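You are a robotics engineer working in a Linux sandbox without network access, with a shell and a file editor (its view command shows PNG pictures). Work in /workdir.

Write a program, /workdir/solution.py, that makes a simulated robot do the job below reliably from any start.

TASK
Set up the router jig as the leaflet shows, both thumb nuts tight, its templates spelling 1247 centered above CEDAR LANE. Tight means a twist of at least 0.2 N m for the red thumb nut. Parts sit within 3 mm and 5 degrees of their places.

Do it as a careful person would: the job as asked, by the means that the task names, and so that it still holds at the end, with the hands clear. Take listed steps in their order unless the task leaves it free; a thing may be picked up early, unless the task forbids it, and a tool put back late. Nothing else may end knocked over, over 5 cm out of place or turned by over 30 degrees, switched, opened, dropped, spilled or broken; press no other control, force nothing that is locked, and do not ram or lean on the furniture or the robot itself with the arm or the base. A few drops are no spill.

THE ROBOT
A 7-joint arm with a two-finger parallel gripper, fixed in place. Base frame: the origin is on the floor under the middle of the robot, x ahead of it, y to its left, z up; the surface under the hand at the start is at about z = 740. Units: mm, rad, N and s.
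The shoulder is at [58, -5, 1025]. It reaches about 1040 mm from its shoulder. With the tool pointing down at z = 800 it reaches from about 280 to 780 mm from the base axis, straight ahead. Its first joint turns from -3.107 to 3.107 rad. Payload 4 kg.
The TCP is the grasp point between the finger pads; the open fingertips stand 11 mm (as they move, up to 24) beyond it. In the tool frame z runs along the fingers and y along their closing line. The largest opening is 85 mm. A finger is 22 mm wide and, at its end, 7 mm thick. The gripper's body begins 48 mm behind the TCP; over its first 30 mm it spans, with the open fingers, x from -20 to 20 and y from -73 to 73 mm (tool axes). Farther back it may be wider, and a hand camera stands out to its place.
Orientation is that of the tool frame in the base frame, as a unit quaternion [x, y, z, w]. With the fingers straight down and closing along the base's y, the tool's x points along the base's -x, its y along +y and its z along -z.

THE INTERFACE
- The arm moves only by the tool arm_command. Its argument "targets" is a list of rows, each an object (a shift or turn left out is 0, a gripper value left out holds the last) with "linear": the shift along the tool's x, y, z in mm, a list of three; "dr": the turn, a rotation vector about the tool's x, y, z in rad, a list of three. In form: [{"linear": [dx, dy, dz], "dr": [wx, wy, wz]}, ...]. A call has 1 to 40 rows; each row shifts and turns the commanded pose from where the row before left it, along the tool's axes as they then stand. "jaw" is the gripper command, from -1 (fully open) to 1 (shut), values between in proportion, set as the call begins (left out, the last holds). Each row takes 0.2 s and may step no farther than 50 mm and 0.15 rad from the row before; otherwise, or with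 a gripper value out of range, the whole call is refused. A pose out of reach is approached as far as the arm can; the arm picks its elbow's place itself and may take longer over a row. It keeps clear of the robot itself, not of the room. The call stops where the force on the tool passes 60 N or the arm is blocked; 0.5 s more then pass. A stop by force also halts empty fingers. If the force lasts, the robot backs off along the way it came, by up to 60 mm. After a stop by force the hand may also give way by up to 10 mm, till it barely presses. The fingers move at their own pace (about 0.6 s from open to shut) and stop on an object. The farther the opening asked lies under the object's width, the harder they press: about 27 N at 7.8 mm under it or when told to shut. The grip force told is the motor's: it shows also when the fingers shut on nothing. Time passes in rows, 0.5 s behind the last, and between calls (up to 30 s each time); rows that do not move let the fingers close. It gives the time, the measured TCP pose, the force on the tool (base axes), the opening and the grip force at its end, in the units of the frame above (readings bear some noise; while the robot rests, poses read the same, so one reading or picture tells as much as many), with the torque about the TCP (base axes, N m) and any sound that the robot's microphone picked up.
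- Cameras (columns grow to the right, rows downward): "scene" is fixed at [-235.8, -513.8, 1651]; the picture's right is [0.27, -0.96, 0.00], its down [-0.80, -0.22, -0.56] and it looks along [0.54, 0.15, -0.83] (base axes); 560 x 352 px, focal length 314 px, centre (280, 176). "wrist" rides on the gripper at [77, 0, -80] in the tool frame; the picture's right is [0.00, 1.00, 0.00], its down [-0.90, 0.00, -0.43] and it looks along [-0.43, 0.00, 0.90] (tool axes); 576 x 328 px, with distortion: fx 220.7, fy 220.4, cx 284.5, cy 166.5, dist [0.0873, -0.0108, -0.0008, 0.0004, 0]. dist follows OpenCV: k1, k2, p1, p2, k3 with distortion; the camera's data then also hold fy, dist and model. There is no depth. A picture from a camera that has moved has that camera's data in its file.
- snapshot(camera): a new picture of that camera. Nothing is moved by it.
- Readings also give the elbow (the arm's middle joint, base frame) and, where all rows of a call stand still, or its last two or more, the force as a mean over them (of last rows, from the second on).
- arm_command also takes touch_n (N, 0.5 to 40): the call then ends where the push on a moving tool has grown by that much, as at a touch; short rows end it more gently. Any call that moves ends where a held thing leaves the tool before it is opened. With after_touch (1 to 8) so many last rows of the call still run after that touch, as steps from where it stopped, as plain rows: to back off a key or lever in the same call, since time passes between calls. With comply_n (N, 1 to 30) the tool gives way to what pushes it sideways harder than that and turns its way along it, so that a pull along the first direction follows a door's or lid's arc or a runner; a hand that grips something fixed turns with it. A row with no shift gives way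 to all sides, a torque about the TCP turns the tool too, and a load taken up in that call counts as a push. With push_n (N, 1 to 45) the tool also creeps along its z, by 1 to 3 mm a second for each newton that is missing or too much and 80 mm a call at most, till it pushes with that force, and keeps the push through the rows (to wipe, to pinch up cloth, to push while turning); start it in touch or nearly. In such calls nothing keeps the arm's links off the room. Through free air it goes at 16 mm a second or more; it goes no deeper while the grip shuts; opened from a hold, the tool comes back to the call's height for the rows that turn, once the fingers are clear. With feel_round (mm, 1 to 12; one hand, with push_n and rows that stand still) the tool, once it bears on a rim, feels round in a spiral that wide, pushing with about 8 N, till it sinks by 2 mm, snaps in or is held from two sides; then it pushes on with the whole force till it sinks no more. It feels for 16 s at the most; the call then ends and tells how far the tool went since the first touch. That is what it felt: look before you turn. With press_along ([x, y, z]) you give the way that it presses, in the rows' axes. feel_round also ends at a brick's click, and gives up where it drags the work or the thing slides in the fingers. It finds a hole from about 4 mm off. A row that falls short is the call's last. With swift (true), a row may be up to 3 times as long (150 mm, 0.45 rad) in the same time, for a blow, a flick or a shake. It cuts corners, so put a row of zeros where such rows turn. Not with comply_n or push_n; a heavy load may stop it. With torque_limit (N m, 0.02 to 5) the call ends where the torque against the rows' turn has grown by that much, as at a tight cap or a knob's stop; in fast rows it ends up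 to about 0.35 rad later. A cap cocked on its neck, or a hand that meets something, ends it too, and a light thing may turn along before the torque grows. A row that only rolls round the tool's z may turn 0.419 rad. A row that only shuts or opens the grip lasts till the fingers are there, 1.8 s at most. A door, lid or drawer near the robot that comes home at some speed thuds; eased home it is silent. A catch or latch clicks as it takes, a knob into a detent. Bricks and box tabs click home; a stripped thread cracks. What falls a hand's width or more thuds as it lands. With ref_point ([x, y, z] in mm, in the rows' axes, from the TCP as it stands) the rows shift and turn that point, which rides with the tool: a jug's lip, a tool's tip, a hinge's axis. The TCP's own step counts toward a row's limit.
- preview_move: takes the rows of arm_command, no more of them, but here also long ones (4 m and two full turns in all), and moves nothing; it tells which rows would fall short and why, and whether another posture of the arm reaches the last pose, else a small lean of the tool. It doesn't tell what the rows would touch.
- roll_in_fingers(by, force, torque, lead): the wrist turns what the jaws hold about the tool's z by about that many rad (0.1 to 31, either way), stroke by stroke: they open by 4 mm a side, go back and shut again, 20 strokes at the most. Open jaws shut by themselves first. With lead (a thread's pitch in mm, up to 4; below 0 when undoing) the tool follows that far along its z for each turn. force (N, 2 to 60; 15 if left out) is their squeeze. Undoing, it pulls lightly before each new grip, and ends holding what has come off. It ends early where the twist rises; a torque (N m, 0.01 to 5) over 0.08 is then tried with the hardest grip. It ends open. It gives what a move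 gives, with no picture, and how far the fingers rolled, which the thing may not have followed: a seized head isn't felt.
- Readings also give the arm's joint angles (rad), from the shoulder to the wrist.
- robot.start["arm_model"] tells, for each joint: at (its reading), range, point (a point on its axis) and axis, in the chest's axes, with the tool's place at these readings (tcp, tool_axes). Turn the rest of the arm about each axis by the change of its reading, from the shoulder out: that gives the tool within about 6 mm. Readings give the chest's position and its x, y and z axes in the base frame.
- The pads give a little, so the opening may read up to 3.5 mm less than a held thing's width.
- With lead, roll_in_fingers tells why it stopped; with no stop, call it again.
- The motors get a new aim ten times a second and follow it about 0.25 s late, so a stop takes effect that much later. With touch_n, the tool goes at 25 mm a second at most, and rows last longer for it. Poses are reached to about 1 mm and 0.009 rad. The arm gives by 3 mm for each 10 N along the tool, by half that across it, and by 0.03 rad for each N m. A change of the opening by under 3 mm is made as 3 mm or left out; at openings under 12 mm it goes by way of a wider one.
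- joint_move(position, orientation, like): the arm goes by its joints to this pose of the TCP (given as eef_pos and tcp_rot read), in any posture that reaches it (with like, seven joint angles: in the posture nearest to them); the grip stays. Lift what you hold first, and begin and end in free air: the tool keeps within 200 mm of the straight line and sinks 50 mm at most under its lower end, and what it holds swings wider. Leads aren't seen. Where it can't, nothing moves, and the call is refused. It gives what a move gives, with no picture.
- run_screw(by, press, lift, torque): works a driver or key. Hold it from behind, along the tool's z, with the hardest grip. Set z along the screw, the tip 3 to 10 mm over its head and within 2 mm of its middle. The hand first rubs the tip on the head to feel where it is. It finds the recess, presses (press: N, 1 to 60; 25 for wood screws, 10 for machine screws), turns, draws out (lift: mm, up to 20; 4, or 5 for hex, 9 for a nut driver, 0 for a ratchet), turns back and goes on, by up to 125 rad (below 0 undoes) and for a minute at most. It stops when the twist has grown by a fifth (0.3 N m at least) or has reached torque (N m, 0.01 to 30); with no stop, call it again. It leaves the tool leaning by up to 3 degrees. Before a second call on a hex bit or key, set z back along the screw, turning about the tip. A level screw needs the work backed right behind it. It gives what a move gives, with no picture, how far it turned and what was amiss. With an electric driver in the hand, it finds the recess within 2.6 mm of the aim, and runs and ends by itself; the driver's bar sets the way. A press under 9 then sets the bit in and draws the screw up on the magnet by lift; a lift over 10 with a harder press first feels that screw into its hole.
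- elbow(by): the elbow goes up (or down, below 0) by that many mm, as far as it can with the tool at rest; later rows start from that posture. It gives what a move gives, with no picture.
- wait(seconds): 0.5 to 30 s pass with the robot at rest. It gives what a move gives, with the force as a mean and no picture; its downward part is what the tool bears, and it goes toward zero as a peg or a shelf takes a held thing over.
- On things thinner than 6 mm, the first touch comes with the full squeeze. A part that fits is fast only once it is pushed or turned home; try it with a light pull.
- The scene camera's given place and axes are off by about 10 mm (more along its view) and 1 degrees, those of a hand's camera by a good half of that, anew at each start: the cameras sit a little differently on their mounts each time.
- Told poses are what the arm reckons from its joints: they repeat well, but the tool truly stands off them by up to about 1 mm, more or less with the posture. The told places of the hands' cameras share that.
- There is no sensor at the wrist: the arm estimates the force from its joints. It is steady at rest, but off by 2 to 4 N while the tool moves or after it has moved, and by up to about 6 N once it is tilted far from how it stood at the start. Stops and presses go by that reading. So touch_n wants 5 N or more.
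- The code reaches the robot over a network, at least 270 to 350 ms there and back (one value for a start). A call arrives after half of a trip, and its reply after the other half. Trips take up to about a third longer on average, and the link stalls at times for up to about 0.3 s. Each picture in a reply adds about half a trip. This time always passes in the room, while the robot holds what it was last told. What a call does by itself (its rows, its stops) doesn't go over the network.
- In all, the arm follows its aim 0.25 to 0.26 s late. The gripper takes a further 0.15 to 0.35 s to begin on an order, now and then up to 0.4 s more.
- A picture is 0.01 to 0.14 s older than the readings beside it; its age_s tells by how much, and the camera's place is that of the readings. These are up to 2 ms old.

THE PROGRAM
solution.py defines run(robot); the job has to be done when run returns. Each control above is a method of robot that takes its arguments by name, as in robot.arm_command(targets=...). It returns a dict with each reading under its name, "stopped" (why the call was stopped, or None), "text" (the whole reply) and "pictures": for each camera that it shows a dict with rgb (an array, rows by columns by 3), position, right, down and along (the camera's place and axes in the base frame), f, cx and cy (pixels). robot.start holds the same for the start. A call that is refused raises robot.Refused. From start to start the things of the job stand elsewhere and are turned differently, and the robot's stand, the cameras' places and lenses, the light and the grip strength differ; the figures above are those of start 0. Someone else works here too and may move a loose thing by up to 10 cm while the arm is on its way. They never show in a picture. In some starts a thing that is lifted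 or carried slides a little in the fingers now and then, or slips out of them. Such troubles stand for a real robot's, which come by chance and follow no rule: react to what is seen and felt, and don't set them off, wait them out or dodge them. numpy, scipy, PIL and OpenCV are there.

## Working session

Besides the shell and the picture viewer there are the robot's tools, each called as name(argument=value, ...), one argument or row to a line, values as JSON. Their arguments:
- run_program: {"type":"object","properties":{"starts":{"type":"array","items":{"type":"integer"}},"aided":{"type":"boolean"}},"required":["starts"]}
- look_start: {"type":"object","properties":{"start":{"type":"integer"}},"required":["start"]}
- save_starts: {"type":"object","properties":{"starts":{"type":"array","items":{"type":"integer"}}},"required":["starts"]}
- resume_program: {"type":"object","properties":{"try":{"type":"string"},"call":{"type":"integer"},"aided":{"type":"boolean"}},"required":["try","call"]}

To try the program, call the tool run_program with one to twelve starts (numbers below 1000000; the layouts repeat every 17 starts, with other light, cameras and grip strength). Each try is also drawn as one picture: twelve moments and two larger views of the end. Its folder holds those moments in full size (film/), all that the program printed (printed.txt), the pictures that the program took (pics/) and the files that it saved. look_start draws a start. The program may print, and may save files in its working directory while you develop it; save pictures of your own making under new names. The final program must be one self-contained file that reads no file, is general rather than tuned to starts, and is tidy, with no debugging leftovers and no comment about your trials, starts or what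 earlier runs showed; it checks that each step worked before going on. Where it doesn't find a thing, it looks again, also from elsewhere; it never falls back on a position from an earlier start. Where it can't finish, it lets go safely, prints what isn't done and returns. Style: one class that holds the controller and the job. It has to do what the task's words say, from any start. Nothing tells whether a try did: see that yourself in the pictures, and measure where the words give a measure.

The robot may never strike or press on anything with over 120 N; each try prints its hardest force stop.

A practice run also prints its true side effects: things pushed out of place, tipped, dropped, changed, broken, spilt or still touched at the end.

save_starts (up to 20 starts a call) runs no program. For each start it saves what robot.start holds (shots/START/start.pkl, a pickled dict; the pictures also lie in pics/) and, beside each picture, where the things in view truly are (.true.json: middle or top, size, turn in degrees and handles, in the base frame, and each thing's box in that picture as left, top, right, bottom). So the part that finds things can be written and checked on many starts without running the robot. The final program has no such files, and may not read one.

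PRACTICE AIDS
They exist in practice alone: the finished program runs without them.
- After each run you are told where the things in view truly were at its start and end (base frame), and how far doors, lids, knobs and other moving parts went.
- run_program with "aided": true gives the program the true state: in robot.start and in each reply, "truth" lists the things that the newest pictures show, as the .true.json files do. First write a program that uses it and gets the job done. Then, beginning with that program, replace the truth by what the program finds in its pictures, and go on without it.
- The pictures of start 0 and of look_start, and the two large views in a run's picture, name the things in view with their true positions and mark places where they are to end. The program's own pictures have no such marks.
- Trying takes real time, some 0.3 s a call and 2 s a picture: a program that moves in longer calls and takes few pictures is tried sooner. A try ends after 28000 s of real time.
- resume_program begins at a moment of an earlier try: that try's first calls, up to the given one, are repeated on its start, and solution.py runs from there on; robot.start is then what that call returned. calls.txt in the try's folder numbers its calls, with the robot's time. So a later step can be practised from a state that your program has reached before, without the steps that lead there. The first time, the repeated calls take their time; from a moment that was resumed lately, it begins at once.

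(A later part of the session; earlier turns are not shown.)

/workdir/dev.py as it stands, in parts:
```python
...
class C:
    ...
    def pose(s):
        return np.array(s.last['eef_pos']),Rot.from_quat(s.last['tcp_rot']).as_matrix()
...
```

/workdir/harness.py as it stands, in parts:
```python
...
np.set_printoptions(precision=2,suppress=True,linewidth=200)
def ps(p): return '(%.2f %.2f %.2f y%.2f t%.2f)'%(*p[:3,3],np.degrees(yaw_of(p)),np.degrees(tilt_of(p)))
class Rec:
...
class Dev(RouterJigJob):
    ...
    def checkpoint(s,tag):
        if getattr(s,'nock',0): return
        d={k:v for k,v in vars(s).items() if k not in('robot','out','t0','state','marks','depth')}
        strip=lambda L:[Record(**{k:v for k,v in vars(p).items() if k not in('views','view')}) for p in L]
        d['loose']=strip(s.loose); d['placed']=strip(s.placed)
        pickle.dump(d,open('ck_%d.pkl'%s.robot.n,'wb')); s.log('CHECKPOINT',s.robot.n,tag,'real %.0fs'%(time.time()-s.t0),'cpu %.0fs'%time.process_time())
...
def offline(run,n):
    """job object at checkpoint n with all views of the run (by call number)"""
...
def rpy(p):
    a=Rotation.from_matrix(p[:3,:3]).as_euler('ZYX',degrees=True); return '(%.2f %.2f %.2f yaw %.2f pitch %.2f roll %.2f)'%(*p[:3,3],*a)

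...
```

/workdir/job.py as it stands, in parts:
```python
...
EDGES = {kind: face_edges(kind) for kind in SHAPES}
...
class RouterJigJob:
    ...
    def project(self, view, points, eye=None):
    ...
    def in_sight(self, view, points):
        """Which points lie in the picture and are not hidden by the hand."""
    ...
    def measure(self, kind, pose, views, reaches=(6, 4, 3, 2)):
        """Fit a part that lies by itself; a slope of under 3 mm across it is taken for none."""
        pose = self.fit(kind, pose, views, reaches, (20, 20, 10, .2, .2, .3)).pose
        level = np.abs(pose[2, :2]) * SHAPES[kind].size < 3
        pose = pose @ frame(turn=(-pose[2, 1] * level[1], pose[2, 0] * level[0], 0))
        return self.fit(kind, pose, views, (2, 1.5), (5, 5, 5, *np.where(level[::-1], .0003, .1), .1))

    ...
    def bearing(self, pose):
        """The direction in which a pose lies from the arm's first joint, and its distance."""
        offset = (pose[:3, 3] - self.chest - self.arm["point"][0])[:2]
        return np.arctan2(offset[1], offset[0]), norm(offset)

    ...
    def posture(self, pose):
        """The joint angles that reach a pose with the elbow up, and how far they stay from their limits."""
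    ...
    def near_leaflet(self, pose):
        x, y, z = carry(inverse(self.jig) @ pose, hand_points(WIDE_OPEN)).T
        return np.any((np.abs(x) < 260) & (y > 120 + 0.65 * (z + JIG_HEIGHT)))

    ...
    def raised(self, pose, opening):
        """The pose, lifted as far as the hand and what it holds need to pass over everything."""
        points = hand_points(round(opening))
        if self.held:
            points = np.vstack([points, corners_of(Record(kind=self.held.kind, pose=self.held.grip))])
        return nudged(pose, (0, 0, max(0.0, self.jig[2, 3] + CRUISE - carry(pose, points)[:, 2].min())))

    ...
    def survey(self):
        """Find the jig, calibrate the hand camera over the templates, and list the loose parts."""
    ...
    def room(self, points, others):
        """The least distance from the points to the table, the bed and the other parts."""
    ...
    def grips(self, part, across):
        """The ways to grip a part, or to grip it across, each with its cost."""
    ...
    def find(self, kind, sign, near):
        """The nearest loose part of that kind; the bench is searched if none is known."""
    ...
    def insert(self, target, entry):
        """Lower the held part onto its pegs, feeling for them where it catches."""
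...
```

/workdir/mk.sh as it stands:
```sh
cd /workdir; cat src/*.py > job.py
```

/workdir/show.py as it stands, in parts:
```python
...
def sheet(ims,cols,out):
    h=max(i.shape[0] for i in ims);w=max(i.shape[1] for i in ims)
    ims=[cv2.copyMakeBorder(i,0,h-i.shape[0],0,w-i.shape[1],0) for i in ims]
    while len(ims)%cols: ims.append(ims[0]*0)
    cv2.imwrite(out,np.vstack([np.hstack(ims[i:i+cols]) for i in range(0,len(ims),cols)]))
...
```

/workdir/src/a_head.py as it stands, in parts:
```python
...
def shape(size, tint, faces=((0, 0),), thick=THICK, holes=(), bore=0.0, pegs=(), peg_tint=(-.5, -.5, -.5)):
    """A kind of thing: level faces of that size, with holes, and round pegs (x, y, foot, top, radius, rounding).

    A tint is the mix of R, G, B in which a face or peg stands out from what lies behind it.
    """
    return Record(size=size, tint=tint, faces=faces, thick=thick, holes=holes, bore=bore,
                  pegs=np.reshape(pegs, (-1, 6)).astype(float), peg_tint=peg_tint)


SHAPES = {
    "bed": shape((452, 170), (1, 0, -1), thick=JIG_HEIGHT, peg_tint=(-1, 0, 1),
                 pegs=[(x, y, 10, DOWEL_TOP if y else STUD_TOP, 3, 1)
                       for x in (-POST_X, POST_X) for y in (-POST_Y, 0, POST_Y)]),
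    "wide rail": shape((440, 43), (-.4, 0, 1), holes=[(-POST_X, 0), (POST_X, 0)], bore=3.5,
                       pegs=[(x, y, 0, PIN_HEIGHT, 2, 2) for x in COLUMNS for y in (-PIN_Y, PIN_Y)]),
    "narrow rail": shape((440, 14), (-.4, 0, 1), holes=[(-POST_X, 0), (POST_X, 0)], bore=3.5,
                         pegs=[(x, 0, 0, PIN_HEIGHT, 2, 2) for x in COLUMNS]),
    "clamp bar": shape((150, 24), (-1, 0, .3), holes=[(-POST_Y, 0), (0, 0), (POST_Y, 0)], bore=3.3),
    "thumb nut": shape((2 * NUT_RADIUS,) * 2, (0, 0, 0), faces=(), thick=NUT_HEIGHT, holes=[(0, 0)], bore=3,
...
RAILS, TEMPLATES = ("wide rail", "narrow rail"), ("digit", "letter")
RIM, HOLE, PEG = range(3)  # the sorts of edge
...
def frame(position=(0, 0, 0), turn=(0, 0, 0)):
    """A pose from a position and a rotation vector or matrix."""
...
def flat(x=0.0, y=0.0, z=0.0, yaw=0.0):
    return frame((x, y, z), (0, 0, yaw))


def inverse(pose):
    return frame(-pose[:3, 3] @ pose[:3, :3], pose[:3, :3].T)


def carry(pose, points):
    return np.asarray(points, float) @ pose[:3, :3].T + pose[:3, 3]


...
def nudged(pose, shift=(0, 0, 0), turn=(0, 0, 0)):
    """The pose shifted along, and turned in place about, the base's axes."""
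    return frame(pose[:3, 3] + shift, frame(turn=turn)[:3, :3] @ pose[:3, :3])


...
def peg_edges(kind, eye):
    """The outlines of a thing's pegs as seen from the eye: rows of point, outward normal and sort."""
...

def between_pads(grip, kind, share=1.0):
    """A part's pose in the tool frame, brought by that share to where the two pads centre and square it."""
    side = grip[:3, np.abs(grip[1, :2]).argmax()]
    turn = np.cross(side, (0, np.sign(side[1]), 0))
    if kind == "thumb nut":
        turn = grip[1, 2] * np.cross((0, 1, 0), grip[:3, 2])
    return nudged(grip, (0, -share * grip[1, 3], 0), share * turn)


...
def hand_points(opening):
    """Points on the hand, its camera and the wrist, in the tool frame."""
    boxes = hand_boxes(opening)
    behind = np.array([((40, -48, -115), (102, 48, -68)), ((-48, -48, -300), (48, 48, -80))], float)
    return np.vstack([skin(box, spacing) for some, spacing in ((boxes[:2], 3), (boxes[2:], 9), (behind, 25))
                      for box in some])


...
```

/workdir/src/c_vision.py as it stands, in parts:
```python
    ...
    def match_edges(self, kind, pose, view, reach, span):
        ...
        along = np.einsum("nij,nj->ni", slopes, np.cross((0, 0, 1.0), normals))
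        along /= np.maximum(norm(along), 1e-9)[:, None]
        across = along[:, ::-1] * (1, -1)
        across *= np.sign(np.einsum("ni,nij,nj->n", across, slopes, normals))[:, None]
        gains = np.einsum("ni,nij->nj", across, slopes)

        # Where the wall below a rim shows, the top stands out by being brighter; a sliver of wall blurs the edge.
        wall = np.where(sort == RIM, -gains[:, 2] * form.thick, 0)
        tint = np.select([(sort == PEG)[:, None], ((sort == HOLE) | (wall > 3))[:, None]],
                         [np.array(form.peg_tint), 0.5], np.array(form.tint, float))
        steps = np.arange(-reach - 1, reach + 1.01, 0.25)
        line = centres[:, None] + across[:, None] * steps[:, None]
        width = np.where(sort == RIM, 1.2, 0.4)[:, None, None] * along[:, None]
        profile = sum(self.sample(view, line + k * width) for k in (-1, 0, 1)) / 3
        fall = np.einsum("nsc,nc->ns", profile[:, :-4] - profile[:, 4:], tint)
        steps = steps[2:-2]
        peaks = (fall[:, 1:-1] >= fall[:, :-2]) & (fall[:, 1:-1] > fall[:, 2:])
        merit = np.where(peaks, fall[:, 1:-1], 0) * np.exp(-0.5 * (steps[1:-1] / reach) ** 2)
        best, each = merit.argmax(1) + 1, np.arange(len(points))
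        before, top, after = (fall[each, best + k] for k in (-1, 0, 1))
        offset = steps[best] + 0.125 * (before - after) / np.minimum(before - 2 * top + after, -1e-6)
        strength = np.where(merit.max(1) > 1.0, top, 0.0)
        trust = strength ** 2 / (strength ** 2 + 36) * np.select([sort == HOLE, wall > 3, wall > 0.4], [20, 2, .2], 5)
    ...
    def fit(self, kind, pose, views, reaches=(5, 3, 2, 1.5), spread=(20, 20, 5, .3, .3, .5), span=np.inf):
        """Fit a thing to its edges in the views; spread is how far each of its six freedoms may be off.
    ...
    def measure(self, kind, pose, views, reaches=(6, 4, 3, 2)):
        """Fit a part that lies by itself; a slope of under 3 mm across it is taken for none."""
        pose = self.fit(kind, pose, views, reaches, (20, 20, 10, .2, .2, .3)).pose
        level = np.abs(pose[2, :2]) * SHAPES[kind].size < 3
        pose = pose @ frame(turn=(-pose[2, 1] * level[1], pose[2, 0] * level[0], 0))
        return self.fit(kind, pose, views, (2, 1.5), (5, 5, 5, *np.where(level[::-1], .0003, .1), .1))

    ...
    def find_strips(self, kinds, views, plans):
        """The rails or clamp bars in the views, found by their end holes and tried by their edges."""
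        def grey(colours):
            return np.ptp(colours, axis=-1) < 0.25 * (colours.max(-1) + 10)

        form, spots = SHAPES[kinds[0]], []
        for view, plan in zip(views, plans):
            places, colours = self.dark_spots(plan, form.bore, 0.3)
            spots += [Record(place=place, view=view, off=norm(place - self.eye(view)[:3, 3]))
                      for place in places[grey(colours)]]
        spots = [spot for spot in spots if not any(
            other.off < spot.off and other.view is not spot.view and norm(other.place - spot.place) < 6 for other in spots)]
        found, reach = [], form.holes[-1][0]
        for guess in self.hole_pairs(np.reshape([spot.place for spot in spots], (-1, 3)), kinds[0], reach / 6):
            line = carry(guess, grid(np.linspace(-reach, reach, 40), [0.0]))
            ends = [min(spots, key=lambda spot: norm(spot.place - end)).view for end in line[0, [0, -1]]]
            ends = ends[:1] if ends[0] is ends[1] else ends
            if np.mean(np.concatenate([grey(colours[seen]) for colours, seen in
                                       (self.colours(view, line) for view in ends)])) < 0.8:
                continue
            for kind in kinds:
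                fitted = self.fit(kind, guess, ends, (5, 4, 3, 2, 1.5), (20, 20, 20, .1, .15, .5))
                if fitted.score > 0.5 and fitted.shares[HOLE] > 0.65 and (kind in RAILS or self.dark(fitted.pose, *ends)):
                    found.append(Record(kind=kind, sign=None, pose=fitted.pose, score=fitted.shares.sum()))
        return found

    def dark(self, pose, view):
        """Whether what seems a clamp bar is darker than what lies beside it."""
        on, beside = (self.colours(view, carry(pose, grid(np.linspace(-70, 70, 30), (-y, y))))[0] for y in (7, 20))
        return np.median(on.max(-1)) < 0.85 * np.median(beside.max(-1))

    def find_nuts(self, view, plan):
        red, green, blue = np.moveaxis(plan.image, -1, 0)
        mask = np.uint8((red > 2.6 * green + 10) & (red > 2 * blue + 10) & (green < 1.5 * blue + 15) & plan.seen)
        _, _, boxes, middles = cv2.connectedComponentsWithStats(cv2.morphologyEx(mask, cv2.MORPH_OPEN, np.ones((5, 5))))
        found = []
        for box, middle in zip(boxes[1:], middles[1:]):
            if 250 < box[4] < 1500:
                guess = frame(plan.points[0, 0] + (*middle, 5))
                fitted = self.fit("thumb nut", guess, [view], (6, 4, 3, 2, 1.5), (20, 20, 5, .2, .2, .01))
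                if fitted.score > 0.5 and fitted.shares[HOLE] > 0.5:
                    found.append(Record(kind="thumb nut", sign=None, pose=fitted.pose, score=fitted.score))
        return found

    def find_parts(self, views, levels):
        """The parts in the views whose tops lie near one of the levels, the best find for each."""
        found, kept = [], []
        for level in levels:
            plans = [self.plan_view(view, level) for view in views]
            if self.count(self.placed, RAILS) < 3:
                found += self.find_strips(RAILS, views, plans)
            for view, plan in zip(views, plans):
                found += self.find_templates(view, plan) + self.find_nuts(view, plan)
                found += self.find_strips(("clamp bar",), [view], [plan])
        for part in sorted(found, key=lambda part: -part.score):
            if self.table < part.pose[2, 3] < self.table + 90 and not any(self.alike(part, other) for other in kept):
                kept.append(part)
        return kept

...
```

resume_program(
  try="017_start6",
  call=227,
)

```text
start 6: the program ran to its end; ended at 615 s after 13 calls; force stops 0; side effects: none; picture: runs/018_start6/film.png
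truly, at the start (base frame, mm): router jig bed middle [413.0, -365.0, 775.0], turned -135.0 degrees; narrow pin rail middle [213.0, -198.0, 764.0], turned -136.0 degrees; wide pin rail middle [248.0, -234.0, 764.0], turned -136.0 degrees; narrow pin rail middle [284.0, -271.0, 764.0], turned -136.0 degrees; clamp bar middle [755.0, -112.0, 753.0], turned -74.0 degrees; clamp bar middle [190.0, -653.0, 753.0], turned 135.0 degrees; number one template middle [582.0, -40.0, 753.0], turned -135.0 degrees; number two template middle [122.0, -500.0, 753.0], turned -135.0 degrees; number four template middle [432.0, -32.0, 751.0], turned 40.0 degrees; number seven template middle [0.0, -561.0, 753.0], turned -126.0 degrees; letter c template middle [22.0, -484.0, 753.0], turned -135.0 degrees; letter e template middle [561.0, 107.0, 753.0], turned 131.0 degrees; letter d template middle [50.0, -620.0, 753.0], turned 148.0 degrees; letter a template middle [598.0, -141.0, 753.0], turned -135.0 degrees; letter r template middle [64.0, -442.0, 753.0], turned -135.0 degrees; letter l template middle [482.0, 18.0, 753.0], turned 175.0 degrees
truly, at the end (base frame, mm): router jig bed middle [413.0, -365.0, 775.0], turned -135.0 degrees; narrow pin rail middle [371.0, -322.0, 787.0], turned -135.0 degrees; wide pin rail middle [413.0, -364.0, 787.0], turned -135.0 degrees; narrow pin rail middle [456.0, -407.0, 787.0], turned -135.0 degrees; clamp bar middle [558.0, -219.0, 794.0], turned -135.0 degrees; number one template middle [582.0, -40.0, 753.0], turned -135.0 degrees; number four template middle [432.0, -32.0, 751.0], turned 40.0 degrees; letter e template middle [561.0, 107.0, 753.0], turned 131.0 degrees; letter a template middle [598.0, -141.0, 753.0], turned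 -135.0 degrees; letter r template middle [64.0, -442.0, 753.0], turned -135.0 degrees; letter l template middle [482.0, 18.0, 753.0], turned 175.0 degrees; letter n template middle [624.0, 2.0, 753.0], turned -135.0 degrees; red thumb nut middle [708.0, -11.0, 752.0], turned -50.0 degrees; red thumb nut middle [557.0, -220.0, 806.0], turned 161.0 degrees; letter m template middle [540.0, -83.0, 753.0], turned -135.0 degrees; number five template middle [641.0, -99.0, 753.0], turned -135.0 degrees
```

```bash
cd /workdir; r=$(ls -t runs | head -1); echo $r; grep -v "< fit\|snap" runs/$r/log.txt | cut -c1-330
```

```text
018_start6
NUT (-205.00 0.00 41.66 yaw 0.00 pitch -0.00 roll -0.00) [0.   0.88 0.84]
> lower [4]
   #229 413s arm_command[2] {'touch_n': 6.0} -> [556.4, -218.3, 835.1] F[0.5, 0.4, 0.4] T[-0.01, 0.04, 0.12] w25.5 q3 0.01 q7 0.17 
      TEXT stopped in row 2: TOUCH
NUT (-205.00 0.00 41.72 yaw 0.00 pitch -0.00 roll -0.00) [0.   1.   0.92]
  #231 416s arm_command[5] {'push_n': 8} -> [556.3, -218.3, 835.1] F[-1.7, 1.4, 7.0] T[0.01, 0.09, 0.11] w25.5 q3 0.01 q7 0.17 
     TEXT mean force: [-1.8, 1.45, 7.18]
NUT (-205.00 0.00 41.55 yaw 0.00 pitch -0.00 roll -0.00) [0.   0.88 0.84]
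  #233 479s roll_in_fingers {'by': 31, 'lead': 1.0, 'torque': 0.4} -> [557.4, -218.6, 832.3] F[0.2, 0.6, -2.1] T[-0.09, -0.05, -0.04] w38.5 q3 0.90 q7 -2.78 
     TEXT mean force: [0.39, 0.32, -2.96] | fingers rolled: 16.057 | strokes: 6
NUT (-205.00 0.00 39.55 yaw -0.00 pitch -0.00 roll 0.00) [0.   0.69 0.63]
  #235 552s roll_in_fingers {'by': 31, 'lead': 1.0, 'torque': 0.4} -> [557.6, -219.2, 830.3] F[0.4, 2.1, -1.3] T[-0.36, 0.12, -0.01] w36.4 q3 0.89 q7 -2.79 
     TEXT mean force: [0.39, 2.05, -1.32] | fingers rolled: 15.708 | strokes: 6
NUT (-205.00 0.00 36.72 yaw 0.00 pitch -0.00 roll 0.00) [0.   0.94 0.77]
  #237 601s roll_in_fingers {'by': 31, 'lead': 1.0, 'torque': 0.4} -> [557.6, -219.4, 829.5] F[0.4, 0.6, -1.9] T[-0.21, 0.04, -0.02] w36.4 q3 0.15 q7 -0.22 
     TEXT mean force: [0.56, 0.93, -1.94] | fingers rolled: 6.301 | strokes: 5 | stopped: the twist at the wrist rose to the torque asked for
NUT (-205.00 -0.00 35.61 yaw -0.00 pitch -0.00 roll -0.00) [0.   0.69 0.68]
CHECKPOINT 238 tight real 179s cpu 1s
  #239 614s roll_in_fingers {'by': 2, 'lead': 1.0, 'torque': 0.4} -> [557.5, -219.3, 829.5] F[0.9, -0.3, -1.7] T[0.04, 0.11, -0.09] w36.9 q3 0.17 q7 -0.28 
     TEXT mean force: [0.98, -0.19, -1.89] | fingers rolled: 0.017 | strokes: 2 | stopped: the twist at the wrist rose to the torque asked for
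NUT (-205.00 -0.00 35.43 yaw -0.00 pitch -0.00 roll -0.00) [0.   0.69 0.7 ]
```

```bash
cd /workdir
grep -n "measure  <\|snap" runs/017_start6/log.txt | sed -n '/139/,$p' | awk -F: '$1>300 && $1<440' | cut -c1-170; python3 - <<'E'
from harness import *
for run,n,kind,tg in (('017_start1',82,'narrow rail',flat(0,-60,11)),('017_start16',159,'clamp bar',flat(205,0,21,np.pi/2))):
    j,V=offline(run,n)
    p=j.find(kind,None,j.jig@tg); print(rpy(p.pose),rpy(inverse(j.jig)@p.pose),j.bearing(p.pose))
    for w in j.grips(p,False):
        if w.opening-w.width>5 and abs(w.hold[0,3])<15:
            s=p.pose@w.hold; out=[]
            for t in (0,np.pi):
                f=j.jig@tg@flat(yaw=t)@w.hold
                out+=['%.2f %.2f %s r%.1f'%(j.posture(f)[1],j.posture(nudged(f,(0,0,40)))[1],j.near_leaflet(f),j.room(carry(f,hand_points(w.width+7)),j.placed))]
            print(ps(w.hold),'room %.1f'%w.room,'%.2f %.2f'%(j.posture(s)[1],j.posture(j.raised(s,w.width))[1]),out)
E
```

```text
301:   < measure  <(191.12 -651.86 757.94 y45.04 t0.00) score=0.42 shares=[0.42 1.   0.  ] swell=[ 0.39 -0.35  0.  ]> 
305:      #145 snap
307:      #147 snap
319:     #149 snap
323:   < measure  <(191.06 -651.78 757.57 y45.00 t0.00) score=0.38 shares=[0.38 1.   0.  ] swell=[ 0.32 -0.35  0.  ]> 
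327:      #152 snap
329:      #154 snap
337:     #156 snap
341:     #158 snap
345:     #160 snap
349:     #162 snap
353:     #164 snap
357:     #166 snap
361:     #168 snap
365:     #170 snap
369:     #172 snap
373:     #174 snap
377:     #176 snap
386:     #179 snap
390:   < measure  <(191.12 -652.08 757.92 y45.05 t0.00) score=0.48 shares=[0.48 1.   0.  ] swell=[ 0.36 -0.31  0.  ]> 
406:      #186 snap
417:   #190 snap
419: < measure  <(268.54 -509.31 798.33 y135.07 t0.00) score=0.72 shares=[0.72 0.75 0.  ] swell=[ 0.26 -0.48  0.  ]> 
425:    #193 snap
429:    #195 snap
433:    #197 snap
437:    #199 snap
(258.49 82.75 767.51 yaw -89.70 pitch 0.17 roll 3.29) (-4.51 -224.54 -11.49 yaw 0.27 pitch 0.13 roll 3.29) (np.float64(0.39461424499596814), np.float64(215.23619436471157))
(0.00 0.00 15.54 y0.00 t0.00) room 19.7 -0.11 -0.01 ['0.45 0.49 False r2.3', '0.45 0.49 False r2.3']
(-4.77 0.00 17.23 y0.00 t11.46) room 19.7 -0.01 0.08 ['0.51 0.54 False r2.2', '0.42 0.45 False r2.2']
(4.77 0.00 17.30 y-0.00 t11.46) room 19.7 -0.17 -0.06 ['0.42 0.45 False r2.3', '0.51 0.54 False r2.3']
(-8.23 0.00 17.87 y0.00 t20.05) room 19.7 0.03 0.16 ['0.57 0.60 False r2.2', '0.41 0.45 False r2.2']
(-11.51 0.00 17.92 y0.00 t28.65) room 19.7 -0.00 0.18 ['0.50 0.56 False r2.2', '0.43 0.45 False r2.2']
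(-14.52 0.00 17.36 y0.00 t37.24) room 19.7 -0.02 0.11 ['0.40 0.46 False r2.2', '0.39 0.47 False r2.2']
(-0.00 -0.00 15.54 y180.00 t0.00) room 19.7 -0.11 -0.01 ['0.45 0.49 False r2.3', '0.45 0.49 False r2.3']
(4.77 -0.00 17.30 y180.00 t11.46) room 19.7 -0.17 -0.06 ['0.42 0.45 False r2.3', '0.51 0.54 False r2.3']
(-4.77 -0.00 17.23 y180.00 t11.46) room 19.7 -0.01 0.08 ['0.51 0.54 False r2.2', '0.42 0.45 False r2.2']
(8.23 -0.00 17.94 y180.00 t20.05) room 19.7 -0.17 -0.08 ['0.41 0.45 False r2.3', '0.57 0.60 False r2.3']
(11.51 -0.00 17.97 y180.00 t28.65) room 19.7 -0.14 -0.07 ['0.43 0.45 False r2.3', '0.50 0.56 False r2.3']
(14.52 -0.00 17.41 y180.00 t37.24) room 19.7 -0.08 -0.04 ['0.39 0.47 False r2.3', '0.40 0.46 False r2.3']
(372.74 -671.28 751.74 yaw 45.24 pitch -0.95 roll 20.23) (339.64 105.16 -26.63 yaw -179.83 pitch -0.95 roll 20.22) (np.float64(-1.1351087299026688), np.float64(740.5646227676458))
(0.00 0.00 18.23 y0.00 t0.00) room 0.8 -1.00 -1.00 ['0.89 0.86 False r4.5', '0.12 0.12 False r4.5']
(-4.73 0.00 19.99 y0.00 t11.46) room 0.8 -1.00 -1.00 ['1.05 1.08 False r4.5', '0.09 0.09 False r4.5']
(4.73 0.00 19.62 y-0.00 t11.46) room 0.8 -1.00 -1.00 ['0.53 0.48 False r4.2', '0.19 0.18 False r4.2']
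(-8.16 0.00 20.63 y0.00 t20.05) room 0.8 -1.00 -1.00 ['0.86 0.89 False r4.5', '0.09 0.03 False r4.5']
(11.84 0.00 20.30 y0.00 t20.05) room 0.8 -1.00 -1.00 ['0.93 0.96 False r4.2', '0.08 0.09 False r4.2']
(-11.41 0.00 20.67 y0.00 t28.65) room 0.7 -1.00 -1.00 ['0.68 0.71 False r4.4', '-1.00 -1.00 False r4.4']
(8.59 0.00 20.34 y0.00 t28.65) room 0.8 -1.00 -1.00 ['0.75 0.78 False r4.1', '-1.00 -1.00 False r4.1']
(-14.40 0.00 20.11 y0.00 t37.24) room 0.7 -1.00 -1.00 ['0.54 0.56 False r4.4', '-1.00 -1.00 False r4.4']
(5.60 0.00 19.78 y0.00 t37.24) room 0.7 -1.00 -1.00 ['0.58 0.62 False r4.1', '-1.00 -1.00 False r4.1']
(-0.00 -0.00 18.23 y180.00 t0.00) room 0.8 -1.00 -1.00 ['0.12 0.12 False r4.5', '0.89 0.86 False r4.5']
(4.73 -0.00 19.62 y180.00 t11.46) room 0.8 -1.00 -1.00 ['0.09 0.09 False r4.2', '1.05 1.08 False r4.2']
(-4.73 -0.00 19.99 y180.00 t11.46) room 0.8 -1.00 -1.00 ['0.19 0.18 False r4.5', '0.53 0.48 False r4.5']
(8.16 -0.00 20.28 y180.00 t20.05) room 0.8 -1.00 -1.00 ['0.09 0.03 False r4.1', '0.86 0.89 False r4.1']
(-11.84 -0.00 20.61 y180.00 t20.05) room 0.8 -1.00 -1.00 ['0.08 0.09 False r4.5', '0.93 0.96 False r4.5']
(11.41 -0.00 20.34 y180.00 t28.65) room 0.8 -1.00 -1.00 ['-1.00 -1.00 False r4.1', '0.68 0.71 False r4.1']
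(-8.59 -0.00 20.67 y180.00 t28.65) room 0.7 -1.00 -1.00 ['-1.00 -1.00 False r4.5', '0.75 0.78 False r4.5']
(14.40 -0.00 19.81 y180.00 t37.24) room 0.7 -1.00 -1.00 ['-1.00 -1.00 False r4.1', '0.54 0.56 False r4.1']
(-5.60 -0.00 20.14 y180.00 t37.24) room 0.7 -1.00 -1.00 ['-1.00 -1.00 False r4.4', '0.59 0.62 False r4.4']
```

```bash
cd /workdir; cat >> show.py <<'E'
def overlay(j,v,kind,pose,zoom=3,pad=25):
    import job
    from job import carry,inverse,EDGES,peg_edges
    eye=inverse(inverse(j.eye(v))@pose)[:3,3]; E=np.vstack([EDGES[kind],peg_edges(kind,eye)]); P=carry(pose,E[:,:3]); px=j.project(v,P)[j.in_sight(v,P)]
    lo=np.maximum(px.min(0)-pad,0).astype(int); hi=(px.max(0)+pad).astype(int)
    im=np.clip(v.image[lo[1]:hi[1],lo[0]:hi[0],::-1],0,255); im=(255*(im/255)**0.6).astype(np.uint8)
    im=cv2.resize(im,None,fx=zoom,fy=zoom,interpolation=cv2.INTER_CUBIC)
    for p in (px-lo+0.5)*zoom-0.5: cv2.circle(im,(int(p[0]*16),int(p[1]*16)),12,(0,255,0),-1,cv2.LINE_AA,4)
    return im
E
python3 - <<'E'
from harness import *
from show import *
j,V=offline('017_start6',139)
p=j.find('clamp bar',None,j.jig@flat(205,0,0))
ims=[]
for n in (143,149):
    n=min(V,key=lambda k:abs(k-n)); f=j.measure('clamp bar',p.pose,[V[n]]); print(n,rpy(f.pose),f.shares,f.swell); ims.append(overlay(j,V[n],'clamp bar',f.pose,4))
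sheet(ims,2,'v/a.png')
E
```

```text
142 (191.12 -651.86 757.94 yaw 45.04 pitch 0.00 roll -0.00) [0.42 1.   0.  ] [ 0.39 -0.35  0.  ]
149 (191.06 -651.77 757.58 yaw 45.00 pitch -0.00 roll -0.00) [0.38 1.   0.  ] [ 0.33 -0.36  0.  ]
```

View /workdir/v/a.png

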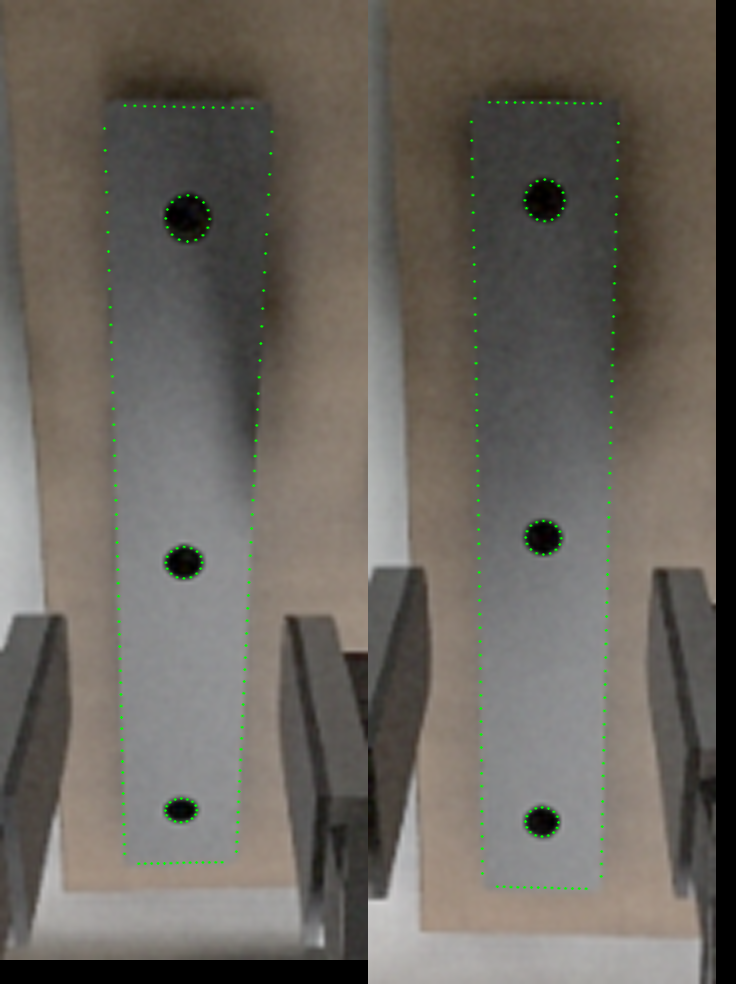

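```bash
cd /workdir; python3 - <<'E'
s=open('src/a_head.py').read()
s=s.replace('''    A tint is the mix of R, G, B in which a face or peg stands out from what lies behind it.
    """
    return Record(size=size, tint=tint,''','''    A tint is a mix of R, G, B in which a face or peg stands out from what lies behind it.
    """
    return Record(size=size, tint=np.reshape(tint, (-1, 3)).astype(float),''')
s=s.replace('shape((150, 24), (-1, 0, .3), holes=','shape((150, 24), [(-1, 0, .3), (-1.2, 0, 1.2)],\n                       holes=')
s=s.replace('''def between_pads(''','''def levelled(kind, pose):
    """The pose without any slope of under 3 mm across the part, and along which of x and y that leaves it level."""
    level = np.abs(pose[2, :2]) * SHAPES[kind].size < 3
    return pose @ frame(turn=(-pose[2, 1] * level[1], pose[2, 0] * level[0], 0)), level


def between_pads(''')
open('src/a_head.py','w').write(s)
s=open('src/c_vision.py').read()
s=s.replace('''        tint = np.select([(sort == PEG)[:, None], ((sort == HOLE) | (wall > 3))[:, None]],
                         [np.array(form.peg_tint), 0.5], np.array(form.tint, float))''','''        tint = np.select([(sort == PEG)[:, None, None], ((sort == HOLE) | (wall > 3))[:, None, None]],
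                         [np.array(form.peg_tint), 0.5], form.tint)''')
s=s.replace('''np.einsum("nsc,nc->ns", profile[:, :-4] - profile[:, 4:], tint)''','''np.einsum("nsc,nkc->nsk", profile[:, :-4] - profile[:, 4:], tint).max(-1)''')
s=s.replace('''        """Fit a part that lies by itself; a slope of under 3 mm across it is taken for none."""
        pose = self.fit(kind, pose, views, reaches, (20, 20, 10, .2, .2, .3)).pose
        level = np.abs(pose[2, :2]) * SHAPES[kind].size < 3
        pose = pose @ frame(turn=(-pose[2, 1] * level[1], pose[2, 0] * level[0], 0))
''','''        """Fit a part that lies by itself, and most likely level."""
        pose, level = levelled(kind, self.fit(kind, pose, views, reaches, (20, 20, 10, .2, .2, .3)).pose)
''')
s=s.replace(''' and fitted.shares[HOLE] > 0.65 and (kind in RAILS or self.dark(fitted.pose, *ends)):''',''' and fitted.shares[HOLE] > (0.65 if kind in RAILS else 0.8):''')
s=s[:s.index("    def dark(self")]+s[s.index("    def find_nuts("):]
s=s.replace('''                kept.append(part)
        return kept''','''                kept.append(Record(kind=part.kind, sign=part.sign, pose=levelled(part.kind, part.pose)[0]))
        return kept''')
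open('src/c_vision.py','w').write(s)
E
sh mk.sh; python3 - <<'E'
from harness import *
j,V=offline('017_start6',139)
p=j.find('clamp bar',None,j.jig@flat(205,0,0))
for n in (142,149):
    f=j.measure('clamp bar',p.pose,[V[n]]); print(n,rpy(f.pose),f.shares,f.swell)
E
cat > solution.py <<'E'
import sys; sys.path.insert(0,'/workdir')
from harness import *
def run(robot):
    j=Dev(robot)
    try: j.survey()
    except Exception: traceback.print_exc(file=j.out); traceback.print_exc(limit=-2)
    j.checkpoint('end')
E
```

```text
142 (191.12 -651.84 757.95 yaw 45.03 pitch 0.00 roll 0.00) [0.92 1.   0.  ] [ 0.22 -0.35  0.  ]
149 (191.06 -651.79 757.63 yaw 45.01 pitch -0.00 roll 0.00) [0.9 1.  0. ] [ 0.28 -0.35  0.  ]
```

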